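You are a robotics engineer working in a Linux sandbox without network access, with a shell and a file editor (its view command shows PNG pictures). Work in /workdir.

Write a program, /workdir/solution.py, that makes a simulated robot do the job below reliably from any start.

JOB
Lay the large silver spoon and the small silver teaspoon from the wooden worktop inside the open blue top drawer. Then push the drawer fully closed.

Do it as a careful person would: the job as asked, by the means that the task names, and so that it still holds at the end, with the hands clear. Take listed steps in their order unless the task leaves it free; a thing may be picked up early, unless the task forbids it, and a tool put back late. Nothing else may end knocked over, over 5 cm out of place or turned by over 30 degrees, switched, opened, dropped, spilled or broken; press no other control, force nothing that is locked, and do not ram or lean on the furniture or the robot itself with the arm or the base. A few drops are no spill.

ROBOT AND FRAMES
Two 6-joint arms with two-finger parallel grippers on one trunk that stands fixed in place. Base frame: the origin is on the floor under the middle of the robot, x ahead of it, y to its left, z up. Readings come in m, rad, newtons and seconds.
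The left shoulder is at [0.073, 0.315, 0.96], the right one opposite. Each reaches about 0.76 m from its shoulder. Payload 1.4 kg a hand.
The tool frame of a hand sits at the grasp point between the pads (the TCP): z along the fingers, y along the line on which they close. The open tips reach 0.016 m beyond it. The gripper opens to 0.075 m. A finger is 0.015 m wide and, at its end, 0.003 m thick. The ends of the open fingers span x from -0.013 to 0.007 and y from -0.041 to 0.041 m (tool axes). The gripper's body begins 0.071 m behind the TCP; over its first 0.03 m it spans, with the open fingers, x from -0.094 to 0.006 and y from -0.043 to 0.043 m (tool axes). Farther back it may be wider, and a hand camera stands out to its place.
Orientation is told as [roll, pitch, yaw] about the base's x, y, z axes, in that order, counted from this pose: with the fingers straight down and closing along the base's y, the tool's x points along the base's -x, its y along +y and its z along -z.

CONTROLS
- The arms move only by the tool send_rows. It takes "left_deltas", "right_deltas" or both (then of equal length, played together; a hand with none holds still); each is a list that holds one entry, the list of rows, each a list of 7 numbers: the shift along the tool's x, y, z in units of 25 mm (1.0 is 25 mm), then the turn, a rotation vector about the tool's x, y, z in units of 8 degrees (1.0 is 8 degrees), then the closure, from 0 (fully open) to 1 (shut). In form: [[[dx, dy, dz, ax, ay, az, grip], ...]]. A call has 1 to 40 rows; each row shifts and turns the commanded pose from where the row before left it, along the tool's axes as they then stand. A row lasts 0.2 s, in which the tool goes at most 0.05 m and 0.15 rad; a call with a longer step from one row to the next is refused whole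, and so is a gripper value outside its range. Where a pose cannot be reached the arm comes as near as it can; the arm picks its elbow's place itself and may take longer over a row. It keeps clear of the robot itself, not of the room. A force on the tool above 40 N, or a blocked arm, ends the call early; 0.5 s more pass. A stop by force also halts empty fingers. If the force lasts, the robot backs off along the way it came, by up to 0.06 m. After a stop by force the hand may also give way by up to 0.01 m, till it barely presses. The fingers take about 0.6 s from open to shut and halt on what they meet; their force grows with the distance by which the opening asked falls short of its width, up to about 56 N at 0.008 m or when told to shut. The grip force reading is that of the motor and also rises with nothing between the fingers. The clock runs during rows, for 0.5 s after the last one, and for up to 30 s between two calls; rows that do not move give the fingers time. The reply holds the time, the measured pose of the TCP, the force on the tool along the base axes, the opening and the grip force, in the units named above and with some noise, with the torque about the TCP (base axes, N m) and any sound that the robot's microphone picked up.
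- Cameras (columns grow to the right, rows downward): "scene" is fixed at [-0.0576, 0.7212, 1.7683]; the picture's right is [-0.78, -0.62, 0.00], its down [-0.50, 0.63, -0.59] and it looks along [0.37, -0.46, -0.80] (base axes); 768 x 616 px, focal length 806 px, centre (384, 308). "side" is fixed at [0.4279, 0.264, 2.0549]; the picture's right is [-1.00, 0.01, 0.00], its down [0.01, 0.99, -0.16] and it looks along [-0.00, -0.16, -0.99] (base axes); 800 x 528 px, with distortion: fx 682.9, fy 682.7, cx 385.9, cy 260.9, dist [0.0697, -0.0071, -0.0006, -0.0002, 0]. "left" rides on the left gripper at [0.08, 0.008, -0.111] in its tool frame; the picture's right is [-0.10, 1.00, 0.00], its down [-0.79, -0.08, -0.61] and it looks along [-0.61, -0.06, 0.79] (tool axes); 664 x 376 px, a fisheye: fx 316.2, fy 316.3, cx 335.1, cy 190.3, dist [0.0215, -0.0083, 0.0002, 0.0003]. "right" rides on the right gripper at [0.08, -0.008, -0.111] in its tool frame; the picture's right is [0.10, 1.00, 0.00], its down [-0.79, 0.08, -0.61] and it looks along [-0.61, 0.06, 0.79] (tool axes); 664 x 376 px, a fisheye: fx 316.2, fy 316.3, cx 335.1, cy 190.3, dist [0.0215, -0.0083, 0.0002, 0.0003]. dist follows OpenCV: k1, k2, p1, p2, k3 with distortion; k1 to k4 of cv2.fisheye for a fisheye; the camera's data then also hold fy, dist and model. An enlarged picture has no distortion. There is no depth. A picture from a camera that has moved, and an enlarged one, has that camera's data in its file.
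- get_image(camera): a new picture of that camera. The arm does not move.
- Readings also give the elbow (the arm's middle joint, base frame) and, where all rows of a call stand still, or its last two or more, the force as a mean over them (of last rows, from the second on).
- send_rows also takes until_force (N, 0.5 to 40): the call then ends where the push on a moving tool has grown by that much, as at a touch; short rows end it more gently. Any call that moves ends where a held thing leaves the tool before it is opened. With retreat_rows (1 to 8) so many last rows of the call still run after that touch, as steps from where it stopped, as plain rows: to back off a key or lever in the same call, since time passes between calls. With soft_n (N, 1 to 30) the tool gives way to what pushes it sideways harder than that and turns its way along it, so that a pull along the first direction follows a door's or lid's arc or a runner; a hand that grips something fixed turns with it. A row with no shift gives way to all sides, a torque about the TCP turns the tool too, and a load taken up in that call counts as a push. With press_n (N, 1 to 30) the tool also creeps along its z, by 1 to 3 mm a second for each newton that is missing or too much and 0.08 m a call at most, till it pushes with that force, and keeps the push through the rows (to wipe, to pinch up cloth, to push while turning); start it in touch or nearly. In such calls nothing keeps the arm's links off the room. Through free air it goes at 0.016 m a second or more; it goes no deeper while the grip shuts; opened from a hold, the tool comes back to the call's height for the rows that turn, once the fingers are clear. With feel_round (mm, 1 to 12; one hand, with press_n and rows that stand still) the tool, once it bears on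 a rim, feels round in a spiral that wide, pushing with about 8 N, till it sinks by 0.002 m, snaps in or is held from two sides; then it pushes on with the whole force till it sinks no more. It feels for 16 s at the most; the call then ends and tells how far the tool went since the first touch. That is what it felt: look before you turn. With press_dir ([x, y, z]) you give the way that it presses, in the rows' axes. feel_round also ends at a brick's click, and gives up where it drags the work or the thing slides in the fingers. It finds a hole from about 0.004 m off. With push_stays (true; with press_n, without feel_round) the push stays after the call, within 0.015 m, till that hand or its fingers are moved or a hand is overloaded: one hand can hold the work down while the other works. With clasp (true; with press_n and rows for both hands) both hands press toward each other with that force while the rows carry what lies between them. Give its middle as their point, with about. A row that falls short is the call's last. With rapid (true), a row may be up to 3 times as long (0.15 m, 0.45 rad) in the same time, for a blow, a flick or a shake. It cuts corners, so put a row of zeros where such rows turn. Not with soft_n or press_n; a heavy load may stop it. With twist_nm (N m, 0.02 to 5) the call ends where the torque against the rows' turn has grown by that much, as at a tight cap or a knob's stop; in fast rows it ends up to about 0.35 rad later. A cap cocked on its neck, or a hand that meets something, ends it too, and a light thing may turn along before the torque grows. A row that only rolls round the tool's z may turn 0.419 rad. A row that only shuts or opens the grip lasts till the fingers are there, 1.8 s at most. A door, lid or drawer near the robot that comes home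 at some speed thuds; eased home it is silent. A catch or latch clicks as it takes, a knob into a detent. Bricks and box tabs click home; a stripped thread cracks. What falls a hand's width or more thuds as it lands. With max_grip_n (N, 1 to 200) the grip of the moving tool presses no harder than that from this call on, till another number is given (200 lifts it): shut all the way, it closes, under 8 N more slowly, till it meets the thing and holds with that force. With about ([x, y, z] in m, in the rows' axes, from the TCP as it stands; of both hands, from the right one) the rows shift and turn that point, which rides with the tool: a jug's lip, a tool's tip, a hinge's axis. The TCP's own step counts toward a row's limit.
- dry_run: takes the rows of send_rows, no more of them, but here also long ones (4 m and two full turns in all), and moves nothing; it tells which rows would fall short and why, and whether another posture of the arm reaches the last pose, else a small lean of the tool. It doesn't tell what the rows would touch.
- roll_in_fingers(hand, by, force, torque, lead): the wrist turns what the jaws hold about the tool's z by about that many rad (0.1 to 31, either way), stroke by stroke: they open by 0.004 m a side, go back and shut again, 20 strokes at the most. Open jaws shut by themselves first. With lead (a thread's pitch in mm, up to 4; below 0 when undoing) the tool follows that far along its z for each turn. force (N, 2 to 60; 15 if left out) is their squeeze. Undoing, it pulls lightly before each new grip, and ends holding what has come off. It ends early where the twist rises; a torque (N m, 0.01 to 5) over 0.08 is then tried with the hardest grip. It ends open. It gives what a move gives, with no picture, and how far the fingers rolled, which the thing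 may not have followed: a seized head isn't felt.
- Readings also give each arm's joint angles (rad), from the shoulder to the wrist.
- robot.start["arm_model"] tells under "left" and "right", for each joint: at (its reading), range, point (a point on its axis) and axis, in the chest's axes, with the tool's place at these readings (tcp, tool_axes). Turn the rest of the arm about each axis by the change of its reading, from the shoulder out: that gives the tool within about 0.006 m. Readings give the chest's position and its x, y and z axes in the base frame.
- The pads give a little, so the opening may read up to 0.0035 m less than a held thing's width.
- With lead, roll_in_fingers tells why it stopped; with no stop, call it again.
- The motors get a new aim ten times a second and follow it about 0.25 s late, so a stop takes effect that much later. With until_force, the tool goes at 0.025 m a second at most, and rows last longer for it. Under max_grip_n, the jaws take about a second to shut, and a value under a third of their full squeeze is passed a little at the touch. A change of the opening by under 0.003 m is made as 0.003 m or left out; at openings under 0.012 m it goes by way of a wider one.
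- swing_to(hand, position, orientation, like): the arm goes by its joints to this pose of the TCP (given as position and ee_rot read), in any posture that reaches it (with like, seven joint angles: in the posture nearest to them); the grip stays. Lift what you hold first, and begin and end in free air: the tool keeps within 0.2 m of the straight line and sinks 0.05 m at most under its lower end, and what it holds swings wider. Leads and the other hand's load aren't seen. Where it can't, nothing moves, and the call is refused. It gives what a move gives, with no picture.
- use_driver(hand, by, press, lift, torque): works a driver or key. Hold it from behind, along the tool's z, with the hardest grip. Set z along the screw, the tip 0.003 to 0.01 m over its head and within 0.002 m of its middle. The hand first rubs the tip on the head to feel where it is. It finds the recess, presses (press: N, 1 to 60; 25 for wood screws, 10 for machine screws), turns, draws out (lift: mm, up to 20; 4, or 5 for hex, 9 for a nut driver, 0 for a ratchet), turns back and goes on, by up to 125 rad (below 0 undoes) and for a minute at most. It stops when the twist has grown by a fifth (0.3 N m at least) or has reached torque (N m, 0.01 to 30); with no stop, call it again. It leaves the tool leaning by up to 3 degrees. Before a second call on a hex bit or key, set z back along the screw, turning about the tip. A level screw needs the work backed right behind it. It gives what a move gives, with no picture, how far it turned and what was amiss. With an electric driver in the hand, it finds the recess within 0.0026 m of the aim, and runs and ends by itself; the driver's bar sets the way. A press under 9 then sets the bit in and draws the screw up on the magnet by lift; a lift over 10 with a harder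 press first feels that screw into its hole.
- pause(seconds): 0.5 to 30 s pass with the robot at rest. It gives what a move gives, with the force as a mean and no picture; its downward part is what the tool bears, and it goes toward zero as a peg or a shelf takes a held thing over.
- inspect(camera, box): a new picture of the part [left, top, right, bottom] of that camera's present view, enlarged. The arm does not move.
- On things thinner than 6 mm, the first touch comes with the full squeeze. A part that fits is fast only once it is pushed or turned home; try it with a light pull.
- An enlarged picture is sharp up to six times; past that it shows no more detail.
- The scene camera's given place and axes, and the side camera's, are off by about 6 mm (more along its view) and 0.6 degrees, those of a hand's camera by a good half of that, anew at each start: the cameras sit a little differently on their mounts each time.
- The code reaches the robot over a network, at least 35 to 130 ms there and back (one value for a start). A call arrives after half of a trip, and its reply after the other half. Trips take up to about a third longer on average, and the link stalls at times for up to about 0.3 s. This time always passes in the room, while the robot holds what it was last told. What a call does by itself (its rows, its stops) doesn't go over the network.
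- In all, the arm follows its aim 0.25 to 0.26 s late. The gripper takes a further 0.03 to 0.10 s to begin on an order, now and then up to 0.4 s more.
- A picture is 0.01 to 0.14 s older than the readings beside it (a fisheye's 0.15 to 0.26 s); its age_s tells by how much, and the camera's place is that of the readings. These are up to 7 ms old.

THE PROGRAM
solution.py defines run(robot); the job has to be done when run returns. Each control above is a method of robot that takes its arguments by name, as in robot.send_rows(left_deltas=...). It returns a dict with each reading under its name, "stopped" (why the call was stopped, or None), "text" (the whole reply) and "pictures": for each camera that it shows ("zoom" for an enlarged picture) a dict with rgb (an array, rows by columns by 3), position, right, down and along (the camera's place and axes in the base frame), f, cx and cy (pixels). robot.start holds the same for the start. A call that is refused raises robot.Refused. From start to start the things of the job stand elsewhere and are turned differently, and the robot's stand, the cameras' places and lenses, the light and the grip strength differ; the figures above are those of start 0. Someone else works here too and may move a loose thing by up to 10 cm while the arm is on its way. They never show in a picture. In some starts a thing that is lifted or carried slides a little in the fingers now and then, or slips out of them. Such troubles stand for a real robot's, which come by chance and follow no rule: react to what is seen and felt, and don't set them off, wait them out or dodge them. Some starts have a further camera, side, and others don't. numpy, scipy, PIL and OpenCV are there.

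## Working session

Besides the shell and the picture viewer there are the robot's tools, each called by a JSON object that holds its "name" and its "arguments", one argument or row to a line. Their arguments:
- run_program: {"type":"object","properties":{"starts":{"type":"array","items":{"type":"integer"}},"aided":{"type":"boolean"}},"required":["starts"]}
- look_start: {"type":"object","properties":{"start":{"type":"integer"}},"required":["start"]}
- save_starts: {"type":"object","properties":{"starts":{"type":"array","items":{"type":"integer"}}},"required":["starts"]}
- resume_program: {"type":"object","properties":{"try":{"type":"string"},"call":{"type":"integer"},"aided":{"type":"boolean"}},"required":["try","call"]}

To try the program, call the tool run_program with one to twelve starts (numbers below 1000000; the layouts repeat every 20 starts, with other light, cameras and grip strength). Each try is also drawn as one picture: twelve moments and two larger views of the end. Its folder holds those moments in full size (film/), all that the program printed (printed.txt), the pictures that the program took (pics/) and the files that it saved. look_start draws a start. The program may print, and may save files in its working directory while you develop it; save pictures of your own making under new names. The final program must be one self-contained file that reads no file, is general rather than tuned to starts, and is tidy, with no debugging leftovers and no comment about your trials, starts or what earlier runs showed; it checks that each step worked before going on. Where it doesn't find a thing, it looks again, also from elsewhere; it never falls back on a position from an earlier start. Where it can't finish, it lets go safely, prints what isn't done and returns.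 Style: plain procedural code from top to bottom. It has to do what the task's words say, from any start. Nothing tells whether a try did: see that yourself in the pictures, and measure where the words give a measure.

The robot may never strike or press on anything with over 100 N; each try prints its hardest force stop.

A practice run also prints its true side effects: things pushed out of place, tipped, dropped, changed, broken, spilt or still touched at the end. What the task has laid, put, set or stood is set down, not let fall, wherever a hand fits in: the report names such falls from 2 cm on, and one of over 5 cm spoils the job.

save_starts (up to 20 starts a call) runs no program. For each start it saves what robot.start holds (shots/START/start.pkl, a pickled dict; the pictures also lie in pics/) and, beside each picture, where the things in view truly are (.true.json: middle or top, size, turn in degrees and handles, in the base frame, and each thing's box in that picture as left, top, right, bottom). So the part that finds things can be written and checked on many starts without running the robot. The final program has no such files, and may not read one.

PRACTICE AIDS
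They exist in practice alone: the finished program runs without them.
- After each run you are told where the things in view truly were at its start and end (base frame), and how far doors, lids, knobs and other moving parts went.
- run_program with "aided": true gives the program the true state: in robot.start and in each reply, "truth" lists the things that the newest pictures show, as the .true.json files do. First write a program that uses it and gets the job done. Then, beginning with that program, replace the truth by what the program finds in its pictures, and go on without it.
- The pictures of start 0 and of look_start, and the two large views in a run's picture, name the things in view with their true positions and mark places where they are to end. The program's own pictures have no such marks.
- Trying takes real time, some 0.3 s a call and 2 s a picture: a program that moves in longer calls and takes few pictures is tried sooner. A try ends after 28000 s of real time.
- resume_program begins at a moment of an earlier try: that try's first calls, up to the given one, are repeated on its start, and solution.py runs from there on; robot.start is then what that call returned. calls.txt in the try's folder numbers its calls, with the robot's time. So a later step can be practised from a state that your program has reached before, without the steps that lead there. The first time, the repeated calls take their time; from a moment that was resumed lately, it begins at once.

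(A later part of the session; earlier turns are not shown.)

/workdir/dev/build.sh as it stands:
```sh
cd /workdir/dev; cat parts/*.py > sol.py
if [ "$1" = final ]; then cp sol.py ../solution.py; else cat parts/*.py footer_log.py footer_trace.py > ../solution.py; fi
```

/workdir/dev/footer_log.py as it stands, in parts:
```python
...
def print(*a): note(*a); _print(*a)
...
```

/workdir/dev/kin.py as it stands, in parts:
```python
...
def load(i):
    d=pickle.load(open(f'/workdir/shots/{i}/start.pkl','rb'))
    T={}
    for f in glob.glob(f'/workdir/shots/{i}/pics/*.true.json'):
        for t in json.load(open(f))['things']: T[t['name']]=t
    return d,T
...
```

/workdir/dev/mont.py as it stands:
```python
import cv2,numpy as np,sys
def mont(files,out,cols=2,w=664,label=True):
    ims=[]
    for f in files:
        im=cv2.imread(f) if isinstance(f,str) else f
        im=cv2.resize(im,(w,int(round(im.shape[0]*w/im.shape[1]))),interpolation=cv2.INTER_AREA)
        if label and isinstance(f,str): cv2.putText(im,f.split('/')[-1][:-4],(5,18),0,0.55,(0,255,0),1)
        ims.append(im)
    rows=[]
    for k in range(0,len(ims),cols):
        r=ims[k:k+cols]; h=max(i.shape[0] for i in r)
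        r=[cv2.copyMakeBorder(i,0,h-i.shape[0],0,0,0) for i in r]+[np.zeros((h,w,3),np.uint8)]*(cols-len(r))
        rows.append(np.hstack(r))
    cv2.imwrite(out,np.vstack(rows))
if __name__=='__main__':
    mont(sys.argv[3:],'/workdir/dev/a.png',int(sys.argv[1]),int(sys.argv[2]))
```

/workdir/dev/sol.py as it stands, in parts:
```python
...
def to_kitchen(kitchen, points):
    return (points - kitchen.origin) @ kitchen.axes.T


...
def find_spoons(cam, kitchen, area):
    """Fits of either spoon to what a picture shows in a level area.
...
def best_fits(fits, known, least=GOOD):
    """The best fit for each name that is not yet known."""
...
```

{"name": "run_program", "arguments": {
  "starts": [481,484,488,490,495,499],
  "aided": true
}}

```text
start 481: the program ran to its end; ended at 617 s after 235 calls; force stops 0; side effects: snack spoon was dropped, not set down; teaspoon was dropped, not set down; picture: runs/043_start481/film.png
truly, at the start (base frame, m): spoon middle [0.598, 0.363, 0.919], turned 130.0 degrees; top shake counter drawer inside top [0.64, 0.168, 0.76], turned -45.0 degrees; teaspoon middle [0.577, 0.266, 0.917], turned -34.0 degrees; top shake counter drawer middle [0.593, 0.121, 0.778], slid to 0.32 (shut 0.0, open 0.475); gym towel middle [0.543, -0.324, 1.132], its own corners [[0.639, -0.222, 1.019], [0.444, -0.405, 1.032], [0.455, -0.423, 1.026], [0.645, -0.238, 1.037]], 12% lying open; shaker cup middle [0.622, 0.622, 0.985], turned 135.0 degrees; shaker lid middle [0.622, 0.622, 1.077], turned 135.0 degrees
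truly, at the end (base frame, m): spoon middle [0.731, 0.34, 0.768], turned 135.0 degrees; teaspoon middle [0.775, 0.381, 0.767], turned -44.0 degrees; top shake counter drawer middle [0.819, 0.347, 0.778], slid to -0.0 (shut 0.0, open 0.475); gym towel middle [0.543, -0.324, 1.132], its own corners [[0.639, -0.222, 1.019], [0.444, -0.405, 1.032], [0.455, -0.423, 1.026], [0.645, -0.238, 1.037]], 12% lying open
truly, parts that move: top shake counter drawer slides from 0 (shut) to 475 (open) mm: 320 at the start, 0 to 320.3 on the way, -0 at the end; shake mixer power switch slides from 0 (shut) to 16 (open) mm: 0 at the start, 0 to 0 on the way, 0 at the end; second shake counter drawer slides from 0 (shut) to 475 (open) mm: 0 at the start, 0 to 0 on the way, 0 at the end; third shake counter drawer slides from 0 (shut) to 475 (open) mm: 0 at the start, 0 to 0 on the way, 0 at the end
The teaspoon lies in the drawer.
The spoon lies in the drawer.
The drawer is shut.
grip+ set_- grip+ set_- grip+ set_+ grip+ set_- rake rake grip+ set_+ push+ calls 235 t 616.9

start 484: the program ran to its end; ended at 589 s after 223 calls; force stops 0; side effects: snack spoon was dropped, not set down; teaspoon was dropped, not set down; picture: runs/043_start484/film.png
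truly, at the start (base frame, m): spoon middle [0.576, 0.387, 0.919], turned -63.0 degrees; top shake counter drawer inside top [0.64, 0.168, 0.76], turned -45.0 degrees; teaspoon middle [0.553, 0.277, 0.917], turned 135.0 degrees; top shake counter drawer middle [0.593, 0.121, 0.778], slid to 0.32 (shut 0.0, open 0.475); gym towel middle [0.543, -0.324, 1.132], its own corners [[0.639, -0.222, 1.019], [0.444, -0.405, 1.032], [0.455, -0.423, 1.026], [0.645, -0.238, 1.037]], 12% lying open; shaker cup middle [0.622, 0.622, 0.985], turned 135.0 degrees; shaker lid middle [0.622, 0.622, 1.077], turned 135.0 degrees
truly, at the end (base frame, m): spoon middle [0.771, 0.246, 0.768], turned -55.0 degrees; teaspoon middle [0.722, 0.383, 0.767], turned 148.0 degrees; top shake counter drawer middle [0.819, 0.347, 0.778], slid to 0.0 (shut 0.0, open 0.475); gym towel middle [0.543, -0.324, 1.132], its own corners [[0.639, -0.222, 1.019], [0.444, -0.405, 1.032], [0.455, -0.423, 1.026], [0.645, -0.238, 1.037]], 12% lying open
truly, parts that move: top shake counter drawer slides from 0 (shut) to 475 (open) mm: 320 at the start, 0 to 320 on the way, 0 at the end; shake mixer power switch slides from 0 (shut) to 16 (open) mm: 0 at the start, 0 to 0 on the way, 0 at the end; second shake counter drawer slides from 0 (shut) to 475 (open) mm: 0 at the start, 0 to 0 on the way, 0 at the end; third shake counter drawer slides from 0 (shut) to 475 (open) mm: 0 at the start, 0 to 0 on the way, 0 at the end
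The teaspoon lies in the drawer.
The spoon lies in the drawer.
The drawer is shut.
grip+ set_- rake grip- grip+ set_+ grip+ set_- grip+ set_+ push+ calls 223 t 588.6

start 488: the program ran to its end; ended at 485 s after 196 calls; force stops 0; side effects: teaspoon was dropped, not set down; snack spoon was dropped, not set down; picture: runs/043_start488/film.png
truly, at the start (base frame, m): spoon middle [0.525, 0.194, 0.919], turned 127.0 degrees; top shake counter drawer inside top [0.604, 0.062, 0.76], turned -45.0 degrees; teaspoon middle [0.535, 0.281, 0.917], turned -41.0 degrees; top shake counter drawer middle [0.557, 0.015, 0.778], slid to 0.32 (shut 0.0, open 0.475); gym towel middle [0.508, -0.43, 1.132], its own corners [[0.603, -0.328, 1.019], [0.409, -0.511, 1.032], [0.42, -0.529, 1.026], [0.61, -0.344, 1.037]], 12% lying open; whey tablet middle [0.694, 0.317, 0.922], turned 135.0 degrees; shaker cup middle [0.587, 0.516, 0.985], turned 135.0 degrees; whey tablet middle [0.705, 0.278, 0.922], turned -175.0 degrees; whey tablet dish middle [0.711, 0.301, 0.917], turned 135.0 degrees; shaker lid middle [0.587, 0.516, 1.077], turned 135.0 degrees; shaker cup middle [0.672, 0.46, 0.985], turned 135.0 degrees; whey tablet middle [0.733, 0.307, 0.922], turned -125.0 degrees
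truly, at the end (base frame, m): spoon middle [0.687, 0.226, 0.768], turned 132.0 degrees; teaspoon middle [0.702, 0.192, 0.768], turned -36.0 degrees; top shake counter drawer middle [0.784, 0.241, 0.778], slid to -0.0 (shut 0.0, open 0.475); gym towel middle [0.508, -0.43, 1.132], its own corners [[0.603, -0.328, 1.019], [0.409, -0.511, 1.032], [0.42, -0.529, 1.026], [0.61, -0.344, 1.037]], 12% lying open
truly, parts that move: top shake counter drawer slides from 0 (shut) to 475 (open) mm: 320 at the start, 0 to 320.1 on the way, -0 at the end; shake mixer power switch slides from 0 (shut) to 16 (open) mm: 0 at the start, 0 to 0 on the way, 0 at the end; third shake counter drawer slides from 0 (shut) to 475 (open) mm: 0 at the start, 0 to 0 on the way, 0 at the end; second shake counter drawer slides from 0 (shut) to 475 (open) mm: 0 at the start, 0 to 0 on the way, 0 at the end; shake mixer cup holder turns from 0 (shut) to 360 (open) degrees: -0 at the start, -0 to -0 on the way, -0 at the end
The teaspoon lies in the drawer.
The spoon lies in the drawer.
The drawer is shut.
grip+ set_- grip+ set_+ grip+ set_- rake grip+ set_+ push+ calls 196 t 485.1

start 490: the program ran to its end; ended at 830 s after 288 calls; force stops 0; side effects: snack spoon was dropped, not set down; teaspoon was dropped, not set down; picture: runs/043_start490/film.png
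truly, at the start (base frame, m): spoon middle [0.669, 0.328, 0.919], turned -52.0 degrees; top shake counter drawer inside top [0.64, 0.168, 0.76], turned -45.0 degrees; teaspoon middle [0.53, 0.326, 0.917], turned -68.0 degrees; top shake counter drawer middle [0.593, 0.121, 0.778], slid to 0.32 (shut 0.0, open 0.475); gym towel middle [0.543, -0.324, 1.132], its own corners [[0.639, -0.222, 1.019], [0.444, -0.405, 1.032], [0.455, -0.423, 1.026], [0.645, -0.238, 1.037]], 12% lying open; whey tablet middle [0.74, 0.384, 0.922], turned -175.0 degrees; whey tablet middle [0.73, 0.423, 0.922], turned 135.0 degrees; whey tablet dish middle [0.746, 0.407, 0.917], turned 135.0 degrees; whey tablet middle [0.768, 0.413, 0.922], turned -125.0 degrees; shaker cup middle [0.622, 0.622, 0.985], turned 135.0 degrees; shaker cup middle [0.707, 0.566, 0.985], turned 135.0 degrees; shaker lid middle [0.622, 0.622, 1.077], turned 135.0 degrees; shaker lid middle [0.707, 0.566, 1.077], turned 135.0 degrees
truly, at the end (base frame, m): spoon middle [0.764, 0.233, 0.769], turned 158.0 degrees; teaspoon middle [0.751, 0.369, 0.767], turned -57.0 degrees; top shake counter drawer middle [0.819, 0.347, 0.778], slid to -0.0 (shut 0.0, open 0.475); gym towel middle [0.543, -0.324, 1.132], its own corners [[0.639, -0.222, 1.019], [0.444, -0.405, 1.032], [0.455, -0.423, 1.026], [0.645, -0.238, 1.037]], 12% lying open
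truly, parts that move: top shake counter drawer slides from 0 (shut) to 475 (open) mm: 320 at the start, 0 to 320.1 on the way, -0 at the end; shake mixer power switch slides from 0 (shut) to 16 (open) mm: 0 at the start, 0 to 0 on the way, 0 at the end; second shake counter drawer slides from 0 (shut) to 475 (open) mm: 0 at the start, 0 to 0 on the way, 0 at the end; third shake counter drawer slides from 0 (shut) to 475 (open) mm: 0 at the start, 0 to 0 on the way, 0 at the end; shake mixer cup holder turns from 0 (shut) to 360 (open) degrees: -0 at the start, -0 to -0 on the way, -0 at the end
The teaspoon lies in the drawer.
Not sure: the spoon left the fingers at the drawer and was not seen again.
The drawer is shut.
grip+ set_- rake grip+ set_+ rake rake rake grip+ set_- push+ calls 288 t 829.6

start 495: the program ran to its end; ended at 558 s after 209 calls; force stops 0; side effects: none; picture: runs/043_start495/film.png
truly, at the start (base frame, m): spoon middle [0.65, 0.194, 0.919], turned -45.0 degrees; top shake counter drawer inside top [0.71, 0.027, 0.76], turned -45.0 degrees; teaspoon middle [0.623, 0.136, 0.917], turned 135.0 degrees; top shake counter drawer middle [0.663, -0.02, 0.778], slid to 0.32 (shut 0.0, open 0.475); gym towel middle [0.614, -0.465, 1.132], its own corners [[0.709, -0.363, 1.019], [0.515, -0.546, 1.032], [0.526, -0.564, 1.026], [0.716, -0.38, 1.037]], 12% lying open; shaker cup middle [0.693, 0.481, 0.985], turned 135.0 degrees
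truly, at the end (base frame, m): spoon middle [0.823, 0.241, 0.769], turned 121.0 degrees; teaspoon middle [0.747, 0.231, 0.767], turned 138.0 degrees; top shake counter drawer middle [0.89, 0.206, 0.778], slid to -0.0 (shut 0.0, open 0.475); gym towel middle [0.614, -0.465, 1.132], its own corners [[0.709, -0.363, 1.019], [0.515, -0.546, 1.032], [0.526, -0.564, 1.026], [0.716, -0.38, 1.037]], 12% lying open
truly, parts that move: top shake counter drawer slides from 0 (shut) to 475 (open) mm: 320 at the start, -0 to 320 on the way, -0 at the end; shake mixer power switch slides from 0 (shut) to 16 (open) mm: 0 at the start, 0 to 0 on the way, 0 at the end; second shake counter drawer slides from 0 (shut) to 475 (open) mm: 0 at the start, 0 to 0 on the way, 0 at the end; third shake counter drawer slides from 0 (shut) to 475 (open) mm: 0 at the start, 0 to 0 on the way, 0 at the end
The spoon lies in the drawer.
The teaspoon lies in the drawer.
The drawer is shut.
grip+ set_- grip+ set_+ rake grip+ set_- grip+ set_+ push+ calls 209 t 558.0

start 499: the program ran to its end; ended at 738 s after 247 calls; force stops 0; side effects: snack spoon was dropped, not set down; teaspoon was dropped, not set down; picture: runs/043_start499/film.png
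truly, at the start (base frame, m): spoon middle [0.622, 0.089, 0.919], turned 143.0 degrees; top shake counter drawer inside top [0.64, 0.027, 0.76], turned -45.0 degrees; teaspoon middle [0.607, 0.234, 0.917], turned 138.0 degrees; top shake counter drawer middle [0.593, -0.02, 0.778], slid to 0.32 (shut 0.0, open 0.475); gym towel middle [0.543, -0.465, 1.132], its own corners [[0.639, -0.363, 1.019], [0.444, -0.546, 1.032], [0.455, -0.564, 1.026], [0.645, -0.38, 1.037]], 12% lying open; shaker cup middle [0.622, 0.481, 0.985], turned 135.0 degrees; whey tablet middle [0.73, 0.281, 0.922], turned 135.0 degrees; shaker lid middle [0.622, 0.481, 1.077], turned 135.0 degrees; whey tablet middle [0.74, 0.243, 0.922], turned -175.0 degrees; whey tablet dish middle [0.746, 0.265, 0.917], turned 135.0 degrees; shaker cup middle [0.707, 0.424, 0.985], turned 135.0 degrees
truly, at the end (base frame, m): spoon middle [0.801, 0.149, 0.769], turned 131.0 degrees; teaspoon middle [0.712, 0.249, 0.767], turned 172.0 degrees; top shake counter drawer middle [0.819, 0.206, 0.778], slid to -0.0 (shut 0.0, open 0.475); gym towel middle [0.543, -0.465, 1.132], its own corners [[0.639, -0.363, 1.019], [0.444, -0.546, 1.032], [0.455, -0.564, 1.026], [0.645, -0.38, 1.037]], 12% lying open
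truly, parts that move: top shake counter drawer slides from 0 (shut) to 475 (open) mm: 320 at the start, 0 to 320.2 on the way, -0 at the end; shake mixer power switch slides from 0 (shut) to 16 (open) mm: 0 at the start, 0 to 0 on the way, 0 at the end; second shake counter drawer slides from 0 (shut) to 475 (open) mm: 0 at the start, 0 to 0 on the way, 0 at the end; third shake counter drawer slides from 0 (shut) to 475 (open) mm: 0 at the start, 0 to 0 on the way, 0 at the end; shake mixer cup holder turns from 0 (shut) to 360 (open) degrees: -0 at the start, -0 to -0 on the way, -0 at the end
The teaspoon lies in the drawer.
The spoon lies in the drawer.
The drawer is shut.
grip- grip+ set_- grip+ set_+ grip+ set_- rake grip+ set_+ push+ calls 247 t 737.5
```

```bash
cd /workdir/runs/043_start490; grep -hE "^(LOW|FRONT)" ../043_*/trace.txt | tr '\n' ';'; echo; awk '/^DROP spoon/{f=1} f' trace.txt | grep -E "^(DROP|PLAN|TRACK|EVENT|FIND drawer|AFAR)" | cut -c1-170 | head -16;  awk '/^DROP spoon/{f=1} f' trace.txt | grep -B2 "^FIND drawer" | grep get_image | head -5 | awk '{printf "ov_%03d_find.jpg ", substr($1,2)}' > /tmp/l; cat /tmp/l; python /workdir/dev/mont.py 3 500 $(cat /tmp/l)
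```

```text
LOW True;FRONT -0.287 true -0.282;FRONT -0.287 true -0.282;LOW True;FRONT -0.284 true -0.281;LOW True;LOW True;LOW True;FRONT -0.283 true -0.281;LOW True;FRONT -0.288 true -0.282;LOW True;LOW True;LOW True;LOW True;FRONT -0.287 true -0.282;LOW True;
DROP spoon [ 0.0099 -0.1797  0.975 ]
EVENT set_down False o0.0000 spo k[  43 -202  768] y203 t0 tea k[ -63 -114  767] y348 t5
FIND drawer tea k[ -70 -115  766] y348.0 s0.64(0.75 0.64 0.58) err[-7 -3] 0.3
FIND drawer 
FIND drawer 
FIND drawer tea k[ -66 -117  763] y347.9 s0.71(0.79 0.68 0.67) err[-2 -3] 0.2
FIND drawer tea k[ -69 -115  766] y348.0 s0.62(0.76 0.58 0.56) err[-5 -2] 0.3
AFAR
AFAR
FIND drawer tea k[ -68 -112  761] y347.7 s0.68(0.80 0.63 0.62) err[-5  1] 0.0
FIND drawer 
FIND drawer 
FIND drawer tea k[ -67 -115  763] y348.0 s0.72(0.79 0.69 0.68) err[-4 -2] 0.4
FIND drawer tea k[ -71 -115  768] y347.9 s0.64(0.71 0.57 0.61) err[-8 -3] 0.3
AFAR
FIND drawer tea k[ -67 -110  766] y347.8 s0.60(0.79 0.60 0.50) err[-4  4] 0.1
ov_213_find.jpg ov_215_find.jpg ov_217_find.jpg ov_219_find.jpg ov_221_find.jpg 
```

View /workdir/dev/a.png

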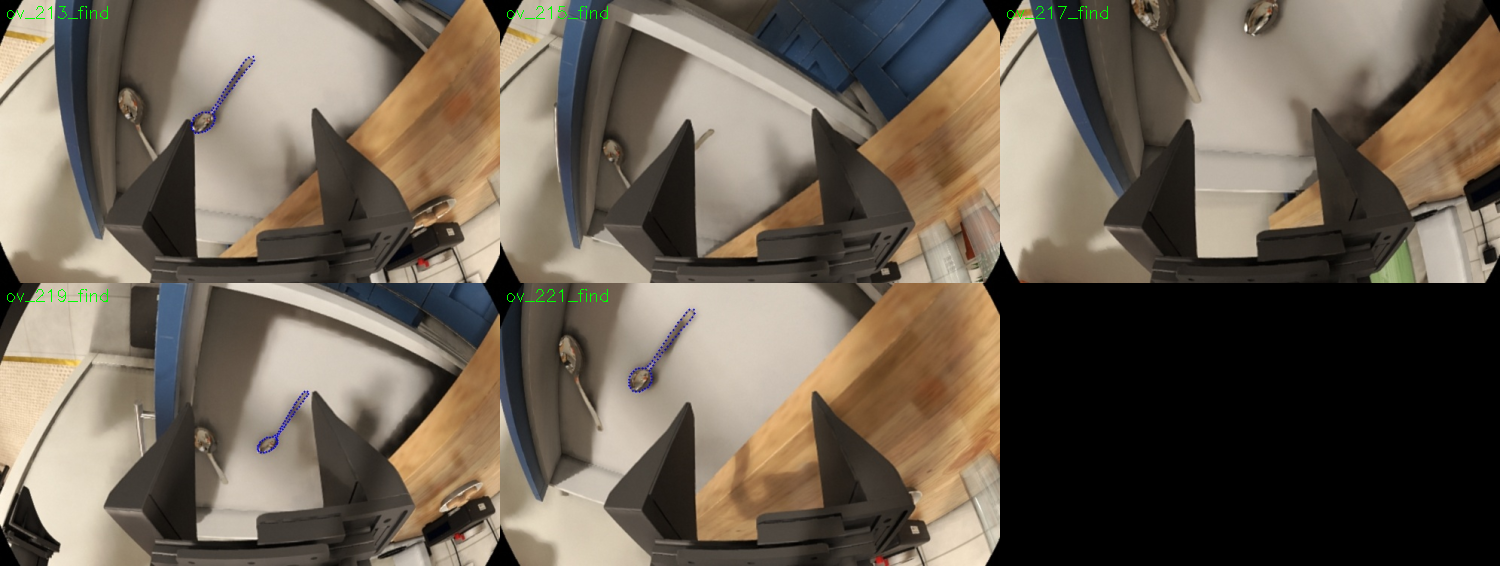

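```bash
cd /workdir/dev; cat > t_490.py <<'E'
import pickle,cv2
from sol import *
V=[v for v in pickle.load(open('/workdir/runs/043_start490/views.pkl','rb')) if v['kind']=='find' and v['n']>=213 and v['area'][0,2]<.8]
for v in V[:11]:
    K=SimpleNamespace(**v['kitchen']); cam=dict(v['cam']); cam['rgb']=cv2.imdecode(cam.pop('jpg'),1); cam['mask']=cv2.imdecode(cam['mask'],0)
    f=find_spoons(cam,K,v['area'])
    print(v['n'],' | '.join('%s %s y%.0f s%.2f(%.2f %.2f %.2f)'%(s.name,np.round(to_kitchen(K,s.centre)*1000),np.degrees(s.yaw-K.yaw)%360,s.score,s.end,s.stem,s.bowl) for s in best_fits(f,{},0.1).values()))
E
python t_490.py
```

```text
213 teaspoon [ -70. -115.  766.] y348 s0.64(0.75 0.64 0.58) | spoon [  30. -196.  767.] y210 s0.33(0.00 0.42 0.47)
215 spoon [ -50. -172.  762.] y134 s0.36(0.47 0.08 0.45) | teaspoon [  18. -202.  762.] y192 s0.30(0.27 0.18 0.38)
217 teaspoon [  30. -204.  760.] y204 s0.37(0.39 0.46 0.30) | spoon [  69. -184.  764.] y197 s0.23(0.09 0.30 0.26)
219 teaspoon [ -66. -117.  763.] y348 s0.71(0.79 0.68 0.67) | spoon [  67. -198.  768.] y187 s0.26(0.28 0.25 0.23)
221 teaspoon [ -69. -115.  766.] y348 s0.62(0.76 0.58 0.56) | spoon [  66. -186.  766.] y185 s0.30(0.32 0.25 0.29)
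236 teaspoon [ -68. -112.  761.] y348 s0.68(0.80 0.63 0.62) | spoon [  27. -193.  770.] y210 s0.29(0.00 0.36 0.43)
238 spoon [-193.  -97.  768.] y173 s0.40(0.67 0.00 0.46) | teaspoon [  31. -203.  761.] y195 s0.36(0.32 0.35 0.37)
240 teaspoon [  47. -206.  763.] y198 s0.33(0.34 0.38 0.29) | spoon [  68. -182.  766.] y197 s0.22(0.06 0.30 0.25)
242 teaspoon [ -67. -115.  763.] y348 s0.72(0.79 0.69 0.68) | spoon [ -79. -195.  771.] y355 s0.23(0.29 0.07 0.26)
244 teaspoon [ -71. -115.  768.] y348 s0.64(0.71 0.57 0.61) | spoon [  56. -201.  761.] y196 s0.29(0.16 0.37 0.30)
246 teaspoon [ -68. -109.  766.] y348 s0.63(0.79 0.61 0.56) | spoon [-225.  -92.  764.] y276 s0.32(0.44 0.63 0.17)
```

```bash
cd /workdir/dev; cp -r parts parts_ctx8b; sh build.sh final; cd ..; grep -cE "pickle|truth|GAIN|_dropped|open\(|imwrite|development" solution.py; awk 'length>120' solution.py | wc -l; python -c "import solution"; rm -rf __pycache__; md5sum solution.py; diff <(cat dev/parts_ctx8/*.py) solution.py | grep -c '^>'
```

```text
0
0
7f704d0dd6cc961d58f41ab9495e6354  solution.py
54
```

{"name": "run_program", "arguments": {
  "starts": [510,511,512,513,514,515,516,517,518,519]
}}

```text
start 510: the program ran to its end; ended at 330 s after 156 calls; force stops 0; side effects: none; picture: runs/044_start510/film.png
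truly, at the start (base frame, m): spoon middle [0.669, 0.328, 0.919], turned -52.0 degrees; top shake counter drawer inside top [0.64, 0.168, 0.76], turned -45.0 degrees; teaspoon middle [0.53, 0.326, 0.917], turned -68.0 degrees; top shake counter drawer middle [0.593, 0.121, 0.778], slid to 0.32 (shut 0.0, open 0.475); gym towel middle [0.543, -0.324, 1.132], its own corners [[0.639, -0.222, 1.019], [0.444, -0.405, 1.032], [0.455, -0.423, 1.026], [0.645, -0.238, 1.037]], 12% lying open; whey tablet middle [0.74, 0.384, 0.922], turned -175.0 degrees; whey tablet middle [0.73, 0.423, 0.922], turned 135.0 degrees; whey tablet dish middle [0.746, 0.407, 0.917], turned 135.0 degrees; whey tablet middle [0.768, 0.413, 0.922], turned -125.0 degrees; shaker cup middle [0.622, 0.622, 0.985], turned 135.0 degrees; shaker cup middle [0.707, 0.566, 0.985], turned 135.0 degrees; shaker lid middle [0.622, 0.622, 1.077], turned 135.0 degrees; shaker lid middle [0.707, 0.566, 1.077], turned 135.0 degrees
truly, at the end (base frame, m): spoon middle [0.723, 0.331, 0.769], turned 162.0 degrees; teaspoon middle [0.809, 0.343, 0.767], turned -45.0 degrees; top shake counter drawer middle [0.819, 0.347, 0.778], slid to -0.0 (shut 0.0, open 0.475); gym towel middle [0.543, -0.324, 1.132], its own corners [[0.639, -0.222, 1.019], [0.444, -0.405, 1.032], [0.455, -0.423, 1.026], [0.645, -0.238, 1.037]], 12% lying open
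truly, parts that move: top shake counter drawer slides from 0 (shut) to 475 (open) mm: 320 at the start, 0 to 320 on the way, -0 at the end; shake mixer power switch slides from 0 (shut) to 16 (open) mm: 0 at the start, 0 to 0 on the way, 0 at the end; second shake counter drawer slides from 0 (shut) to 475 (open) mm: 0 at the start, 0 to 0 on the way, 0 at the end; third shake counter drawer slides from 0 (shut) to 475 (open) mm: 0 at the start, 0 to 0 on the way, 0 at the end; shake mixer cup holder turns from 0 (shut) to 360 (open) degrees: -0 at the start, -0 to -0 on the way, -0 at the end
The teaspoon lies in the drawer.
The spoon lies in the drawer.
The drawer is shut.

start 511: the program ran to its end; ended at 214 s after 105 calls; force stops 0; side effects: none; picture: runs/044_start511/film.png
truly, at the start (base frame, m): spoon middle [0.665, 0.199, 0.919], turned -42.0 degrees; top shake counter drawer inside top [0.71, -0.044, 0.76], turned -45.0 degrees; teaspoon middle [0.623, 0.065, 0.917], turned 135.0 degrees; top shake counter drawer middle [0.663, -0.091, 0.778], slid to 0.32 (shut 0.0, open 0.475); gym towel middle [0.614, -0.536, 1.132], its own corners [[0.709, -0.434, 1.019], [0.515, -0.617, 1.032], [0.526, -0.635, 1.026], [0.716, -0.45, 1.037]], 12% lying open; shaker cup middle [0.693, 0.41, 0.985], turned 135.0 degrees
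truly, at the end (base frame, m): spoon middle [0.834, 0.093, 0.768], turned -54.0 degrees; teaspoon middle [0.741, 0.2, 0.767], turned 57.0 degrees; top shake counter drawer middle [0.89, 0.135, 0.778], slid to -0.0 (shut 0.0, open 0.475); gym towel middle [0.614, -0.536, 1.132], its own corners [[0.709, -0.434, 1.019], [0.515, -0.617, 1.032], [0.526, -0.635, 1.026], [0.716, -0.45, 1.037]], 12% lying open
truly, parts that move: top shake counter drawer slides from 0 (shut) to 475 (open) mm: 320 at the start, -0 to 320.1 on the way, -0 at the end; shake mixer power switch slides from 0 (shut) to 16 (open) mm: 0 at the start, 0 to 0 on the way, 0 at the end; shake mixer cup holder turns from 0 (shut) to 360 (open) degrees: -0 at the start, -0 to -0 on the way, -0 at the end; second shake counter drawer slides from 0 (shut) to 475 (open) mm: 0 at the start, 0 to 0 on the way, 0 at the end; third shake counter drawer slides from 0 (shut) to 475 (open) mm: 0 at the start, 0 to 0 on the way, 0 at the end
The spoon lies in the drawer.
The teaspoon lies in the drawer.
The drawer is shut.

start 512: the program ran to its end; ended at 204 s after 100 calls; force stops 0; side effects: none; picture: runs/044_start512/film.png
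truly, at the start (base frame, m): spoon middle [0.729, 0.078, 0.919], turned 144.0 degrees; top shake counter drawer inside top [0.675, -0.009, 0.76], turned -45.0 degrees; teaspoon middle [0.588, 0.1, 0.917], turned 135.0 degrees; top shake counter drawer middle [0.628, -0.056, 0.778], slid to 0.32 (shut 0.0, open 0.475); gym towel middle [0.578, -0.5, 1.132], its own corners [[0.674, -0.398, 1.019], [0.48, -0.582, 1.032], [0.49, -0.6, 1.026], [0.68, -0.415, 1.037]], 12% lying open; shaker cup middle [0.658, 0.445, 0.985], turned 135.0 degrees
truly, at the end (base frame, m): spoon middle [0.787, 0.168, 0.769], turned 117.0 degrees; teaspoon middle [0.82, 0.209, 0.767], turned 129.0 degrees; top shake counter drawer middle [0.854, 0.171, 0.778], slid to -0.0 (shut 0.0, open 0.475); gym towel middle [0.578, -0.5, 1.132], its own corners [[0.674, -0.398, 1.019], [0.48, -0.582, 1.032], [0.49, -0.6, 1.026], [0.68, -0.415, 1.037]], 12% lying open
truly, parts that move: top shake counter drawer slides from 0 (shut) to 475 (open) mm: 320 at the start, 0 to 320 on the way, -0 at the end; shake mixer power switch slides from 0 (shut) to 16 (open) mm: 0 at the start, 0 to 0 on the way, 0 at the end; second shake counter drawer slides from 0 (shut) to 475 (open) mm: 0 at the start, 0 to 0 on the way, 0 at the end; third shake counter drawer slides from 0 (shut) to 475 (open) mm: 0 at the start, 0 to 0 on the way, 0 at the end
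The teaspoon lies in the drawer.
The spoon lies in the drawer.
The drawer is shut.

start 513: the program ran to its end; ended at 248 s after 130 calls; force stops 0; side effects: none; picture: runs/044_start513/film.png
truly, at the start (base frame, m): spoon middle [0.636, 0.313, 0.919], turned -50.0 degrees; top shake counter drawer inside top [0.64, 0.168, 0.76], turned -45.0 degrees; teaspoon middle [0.667, 0.368, 0.917], turned 138.0 degrees; top shake counter drawer middle [0.593, 0.121, 0.778], slid to 0.32 (shut 0.0, open 0.475); gym towel middle [0.543, -0.324, 1.132], its own corners [[0.639, -0.222, 1.019], [0.444, -0.405, 1.032], [0.455, -0.423, 1.026], [0.645, -0.238, 1.037]], 12% lying open; whey tablet middle [0.74, 0.384, 0.922], turned -175.0 degrees; whey tablet middle [0.73, 0.423, 0.922], turned 135.0 degrees; whey tablet dish middle [0.746, 0.407, 0.917], turned 135.0 degrees; whey tablet middle [0.768, 0.413, 0.922], turned -125.0 degrees; shaker cup middle [0.622, 0.622, 0.985], turned 135.0 degrees; shaker cup middle [0.707, 0.566, 0.985], turned 135.0 degrees; shaker lid middle [0.622, 0.622, 1.077], turned 135.0 degrees; shaker lid middle [0.707, 0.566, 1.077], turned 135.0 degrees
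truly, at the end (base frame, m): spoon middle [0.801, 0.355, 0.768], turned -44.0 degrees; teaspoon middle [0.689, 0.4, 0.767], turned 106.0 degrees; top shake counter drawer middle [0.819, 0.347, 0.778], slid to 0.0 (shut 0.0, open 0.475); gym towel middle [0.543, -0.324, 1.132], its own corners [[0.639, -0.222, 1.019], [0.444, -0.405, 1.032], [0.455, -0.423, 1.026], [0.645, -0.238, 1.037]], 12% lying open
truly, parts that move: top shake counter drawer slides from 0 (shut) to 475 (open) mm: 320 at the start, 0 to 320 on the way, 0 at the end; shake mixer power switch slides from 0 (shut) to 16 (open) mm: 0 at the start, 0 to 0 on the way, 0 at the end; third shake counter drawer slides from 0 (shut) to 475 (open) mm: 0 at the start, 0 to 0 on the way, 0 at the end; shake mixer cup holder turns from 0 (shut) to 360 (open) degrees: -0 at the start, -0 to -0 on the way, -0 at the end; second shake counter drawer slides from 0 (shut) to 475 (open) mm: 0 at the start, 0 to 0 on the way, 0 at the end; right shake counter sink cupboard door turns from 0 (shut) to 94 (open) degrees: 0 at the start, 0 to 0 on the way, 0 at the end
The spoon lies in the drawer.
The teaspoon lies in the drawer.
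The drawer is shut.

start 514: the program ran to its end; ended at 179 s after 82 calls; force stops 0; side effects: none; picture: runs/044_start514/film.png
truly, at the start (base frame, m): spoon middle [0.307, 0.582, 0.919], turned -180.0 degrees; top shake counter drawer inside top [0.483, 0.471, 0.76], turned 0.0 degrees; teaspoon middle [0.432, 0.511, 0.917], turned -6.0 degrees; top shake counter drawer middle [0.483, 0.405, 0.778], slid to 0.32 (shut 0.0, open 0.475); shaker cup middle [0.15, 0.78, 0.985], turned -180.0 degrees; shaker lid middle [0.15, 0.78, 1.077], turned -180.0 degrees; shaker cup middle [0.25, 0.8, 0.985], turned -180.0 degrees; shaker lid middle [0.25, 0.8, 1.077], turned -180.0 degrees; whey tablet middle [0.367, 0.715, 0.922], turned 180.0 degrees; whey tablet dish middle [0.39, 0.715, 0.917], turned 180.0 degrees; whey tablet middle [0.402, 0.695, 0.922], turned -130.0 degrees; whey tablet middle [0.401, 0.735, 0.922], turned -80.0 degrees; pot of basil middle [0.17, 0.96, 1.035], turned -180.0 degrees; shake mixer power switch middle [0.482, 0.81, 0.978], slid to 0.0 (shut 0.0, open 0.016)
truly, at the end (base frame, m): spoon middle [0.424, 0.646, 0.769], turned 180.0 degrees; teaspoon middle [0.444, 0.71, 0.767], turned 0.0 degrees; top shake counter drawer middle [0.483, 0.725, 0.778], slid to -0.0 (shut 0.0, open 0.475)
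truly, parts that move: top shake counter drawer slides from 0 (shut) to 475 (open) mm: 320 at the start, -0 to 320.2 on the way, -0 at the end; shake mixer power switch slides from 0 (shut) to 16 (open) mm: 0 at the start, 0 to 0 on the way, 0 at the end; second shake counter drawer slides from 0 (shut) to 475 (open) mm: 0 at the start, 0 to 0 on the way, 0 at the end; third shake counter drawer slides from 0 (shut) to 475 (open) mm: 0 at the start, 0 to 0 on the way, 0 at the end; shake mixer cup holder turns from 0 (shut) to 360 (open) degrees: -0 at the start, -0 to -0 on the way, -0 at the end
The teaspoon lies in the drawer.
The spoon lies in the drawer.
The drawer is shut.

start 515: the program ran to its end; ended at 185 s after 87 calls; force stops 0; side effects: none; picture: runs/044_start515/film.png
truly, at the start (base frame, m): spoon middle [0.65, 0.194, 0.919], turned -45.0 degrees; top shake counter drawer inside top [0.71, 0.027, 0.76], turned -45.0 degrees; teaspoon middle [0.623, 0.136, 0.917], turned 135.0 degrees; top shake counter drawer middle [0.663, -0.02, 0.778], slid to 0.32 (shut 0.0, open 0.475); gym towel middle [0.614, -0.465, 1.132], its own corners [[0.709, -0.363, 1.019], [0.515, -0.546, 1.032], [0.526, -0.564, 1.026], [0.716, -0.38, 1.037]], 12% lying open; shaker cup middle [0.693, 0.481, 0.985], turned 135.0 degrees
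truly, at the end (base frame, m): spoon middle [0.85, 0.21, 0.768], turned -16.0 degrees; teaspoon middle [0.823, 0.288, 0.767], turned 146.0 degrees; top shake counter drawer middle [0.89, 0.206, 0.778], slid to -0.0 (shut 0.0, open 0.475); gym towel middle [0.614, -0.465, 1.132], its own corners [[0.709, -0.363, 1.019], [0.515, -0.546, 1.032], [0.526, -0.564, 1.026], [0.716, -0.38, 1.037]], 12% lying open
truly, parts that move: top shake counter drawer slides from 0 (shut) to 475 (open) mm: 320 at the start, 0 to 320 on the way, -0 at the end; shake mixer power switch slides from 0 (shut) to 16 (open) mm: 0 at the start, 0 to 0 on the way, 0 at the end; second shake counter drawer slides from 0 (shut) to 475 (open) mm: 0 at the start, 0 to 0 on the way, 0 at the end; third shake counter drawer slides from 0 (shut) to 475 (open) mm: 0 at the start, 0 to 0 on the way, 0 at the end
The spoon lies in the drawer.
The teaspoon lies in the drawer.
The drawer is shut.

start 516: the program ran to its end; ended at 235 s after 113 calls; force stops 0; side effects: none; picture: runs/044_start516/film.png
truly, at the start (base frame, m): spoon middle [0.632, 0.187, 0.919], turned 121.0 degrees; top shake counter drawer inside top [0.64, 0.027, 0.76], turned -45.0 degrees; teaspoon middle [0.476, 0.262, 0.917], turned 60.0 degrees; top shake counter drawer middle [0.593, -0.02, 0.778], slid to 0.32 (shut 0.0, open 0.475); gym towel middle [0.543, -0.465, 1.132], its own corners [[0.639, -0.363, 1.019], [0.444, -0.546, 1.032], [0.455, -0.564, 1.026], [0.645, -0.38, 1.037]], 12% lying open; shaker cup middle [0.622, 0.481, 0.985], turned 135.0 degrees; whey tablet middle [0.73, 0.281, 0.922], turned 135.0 degrees; shaker lid middle [0.622, 0.481, 1.077], turned 135.0 degrees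; whey tablet middle [0.74, 0.243, 0.922], turned -175.0 degrees; whey tablet dish middle [0.746, 0.265, 0.917], turned 135.0 degrees
truly, at the end (base frame, m): spoon middle [0.716, 0.218, 0.769], turned 110.0 degrees; teaspoon middle [0.768, 0.208, 0.767], turned -45.0 degrees; top shake counter drawer middle [0.819, 0.206, 0.778], slid to -0.0 (shut 0.0, open 0.475); gym towel middle [0.543, -0.465, 1.132], its own corners [[0.639, -0.363, 1.019], [0.444, -0.546, 1.032], [0.455, -0.564, 1.026], [0.645, -0.38, 1.037]], 12% lying open
truly, parts that move: top shake counter drawer slides from 0 (shut) to 475 (open) mm: 320 at the start, 0 to 320 on the way, -0 at the end; shake mixer power switch slides from 0 (shut) to 16 (open) mm: 0 at the start, 0 to 0 on the way, 0 at the end; second shake counter drawer slides from 0 (shut) to 475 (open) mm: 0 at the start, 0 to 0 on the way, 0 at the end; third shake counter drawer slides from 0 (shut) to 475 (open) mm: 0 at the start, 0 to 0 on the way, 0 at the end
The teaspoon lies in the drawer.
The spoon lies in the drawer.
The drawer is shut.

start 517: the program ran to its end; ended at 241 s after 115 calls; force stops 0; side effects: none; picture: runs/044_start517/film.png
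truly, at the start (base frame, m): spoon middle [0.764, 0.124, 0.919], turned -36.0 degrees; top shake counter drawer inside top [0.71, 0.027, 0.76], turned -45.0 degrees; teaspoon middle [0.636, 0.189, 0.917], turned -126.0 degrees; top shake counter drawer middle [0.663, -0.02, 0.778], slid to 0.32 (shut 0.0, open 0.475); gym towel middle [0.614, -0.465, 1.132], its own corners [[0.709, -0.363, 1.019], [0.515, -0.546, 1.032], [0.526, -0.564, 1.026], [0.716, -0.38, 1.037]], 12% lying open; shaker cup middle [0.693, 0.481, 0.985], turned 135.0 degrees
truly, at the end (base frame, m): spoon middle [0.891, 0.228, 0.768], turned -35.0 degrees; teaspoon middle [0.789, 0.231, 0.767], turned 148.0 degrees; top shake counter drawer middle [0.89, 0.206, 0.778], slid to -0.0 (shut 0.0, open 0.475); gym towel middle [0.614, -0.465, 1.132], its own corners [[0.709, -0.363, 1.019], [0.515, -0.546, 1.032], [0.526, -0.564, 1.026], [0.716, -0.38, 1.037]], 12% lying open
truly, parts that move: top shake counter drawer slides from 0 (shut) to 475 (open) mm: 320 at the start, -0 to 320 on the way, -0 at the end; shake mixer power switch slides from 0 (shut) to 16 (open) mm: 0 at the start, 0 to 0 on the way, 0 at the end; second shake counter drawer slides from 0 (shut) to 475 (open) mm: 0 at the start, 0 to 0 on the way, 0 at the end; shake mixer cup holder turns from 0 (shut) to 360 (open) degrees: -0 at the start, -0 to -0 on the way, -0 at the end; third shake counter drawer slides from 0 (shut) to 475 (open) mm: 0 at the start, 0 to 0 on the way, 0 at the end
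The teaspoon lies in the drawer.
The spoon lies in the drawer.
The drawer is shut.

start 518: the program ran to its end; ended at 169 s after 78 calls; force stops 0; side effects: none; picture: runs/044_start518/film.png
truly, at the start (base frame, m): spoon middle [0.571, 0.373, 0.919], turned -27.0 degrees; top shake counter drawer inside top [0.64, 0.168, 0.76], turned -45.0 degrees; teaspoon middle [0.553, 0.277, 0.917], turned 135.0 degrees; top shake counter drawer middle [0.593, 0.121, 0.778], slid to 0.32 (shut 0.0, open 0.475); gym towel middle [0.543, -0.324, 1.132], its own corners [[0.639, -0.222, 1.019], [0.444, -0.405, 1.032], [0.455, -0.423, 1.026], [0.645, -0.238, 1.037]], 12% lying open; shaker cup middle [0.622, 0.622, 0.985], turned 135.0 degrees
truly, at the end (base frame, m): spoon middle [0.807, 0.352, 0.768], turned -46.0 degrees; teaspoon middle [0.742, 0.348, 0.767], turned 134.0 degrees; top shake counter drawer middle [0.819, 0.347, 0.778], slid to -0.0 (shut 0.0, open 0.475); gym towel middle [0.543, -0.324, 1.132], its own corners [[0.639, -0.222, 1.019], [0.444, -0.405, 1.032], [0.455, -0.423, 1.026], [0.645, -0.238, 1.037]], 12% lying open
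truly, parts that move: top shake counter drawer slides from 0 (shut) to 475 (open) mm: 320 at the start, 0 to 320.1 on the way, -0 at the end; shake mixer power switch slides from 0 (shut) to 16 (open) mm: 0 at the start, 0 to 0 on the way, 0 at the end; second shake counter drawer slides from 0 (shut) to 475 (open) mm: 0 at the start, 0 to 0 on the way, 0 at the end; third shake counter drawer slides from 0 (shut) to 475 (open) mm: 0 at the start, 0 to 0 on the way, 0 at the end
The spoon lies in the drawer.
The teaspoon lies in the drawer.
The drawer is shut.

start 519: the program ran to its end; ended at 180 s after 89 calls; force stops 0; side effects: none; picture: runs/044_start519/film.png
truly, at the start (base frame, m): spoon middle [0.622, 0.089, 0.919], turned 143.0 degrees; top shake counter drawer inside top [0.64, 0.027, 0.76], turned -45.0 degrees; teaspoon middle [0.607, 0.234, 0.917], turned 138.0 degrees; top shake counter drawer middle [0.593, -0.02, 0.778], slid to 0.32 (shut 0.0, open 0.475); gym towel middle [0.543, -0.465, 1.132], its own corners [[0.639, -0.363, 1.019], [0.444, -0.546, 1.032], [0.455, -0.564, 1.026], [0.645, -0.38, 1.037]], 12% lying open; shaker cup middle [0.622, 0.481, 0.985], turned 135.0 degrees; whey tablet middle [0.73, 0.281, 0.922], turned 135.0 degrees; shaker lid middle [0.622, 0.481, 1.077], turned 135.0 degrees; whey tablet middle [0.74, 0.243, 0.922], turned -175.0 degrees; whey tablet dish middle [0.746, 0.265, 0.917], turned 135.0 degrees
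truly, at the end (base frame, m): spoon middle [0.728, 0.191, 0.769], turned 134.0 degrees; teaspoon middle [0.773, 0.232, 0.767], turned 135.0 degrees; top shake counter drawer middle [0.819, 0.206, 0.778], slid to -0.0 (shut 0.0, open 0.475); gym towel middle [0.543, -0.465, 1.132], its own corners [[0.639, -0.363, 1.019], [0.444, -0.546, 1.032], [0.455, -0.564, 1.026], [0.645, -0.38, 1.037]], 12% lying open
truly, parts that move: top shake counter drawer slides from 0 (shut) to 475 (open) mm: 320 at the start, 0 to 320.1 on the way, -0 at the end; shake mixer power switch slides from 0 (shut) to 16 (open) mm: 0 at the start, 0 to 0 on the way, 0 at the end; second shake counter drawer slides from 0 (shut) to 475 (open) mm: 0 at the start, 0 to 0 on the way, 0 at the end; third shake counter drawer slides from 0 (shut) to 475 (open) mm: 0 at the start, 0 to 0 on the way, 0 at the end; shake mixer cup holder turns from 0 (shut) to 360 (open) degrees: -0 at the start, -0 to -0 on the way, -0 at the end
The teaspoon lies in the drawer.
The spoon lies in the drawer.
The drawer is shut.
```

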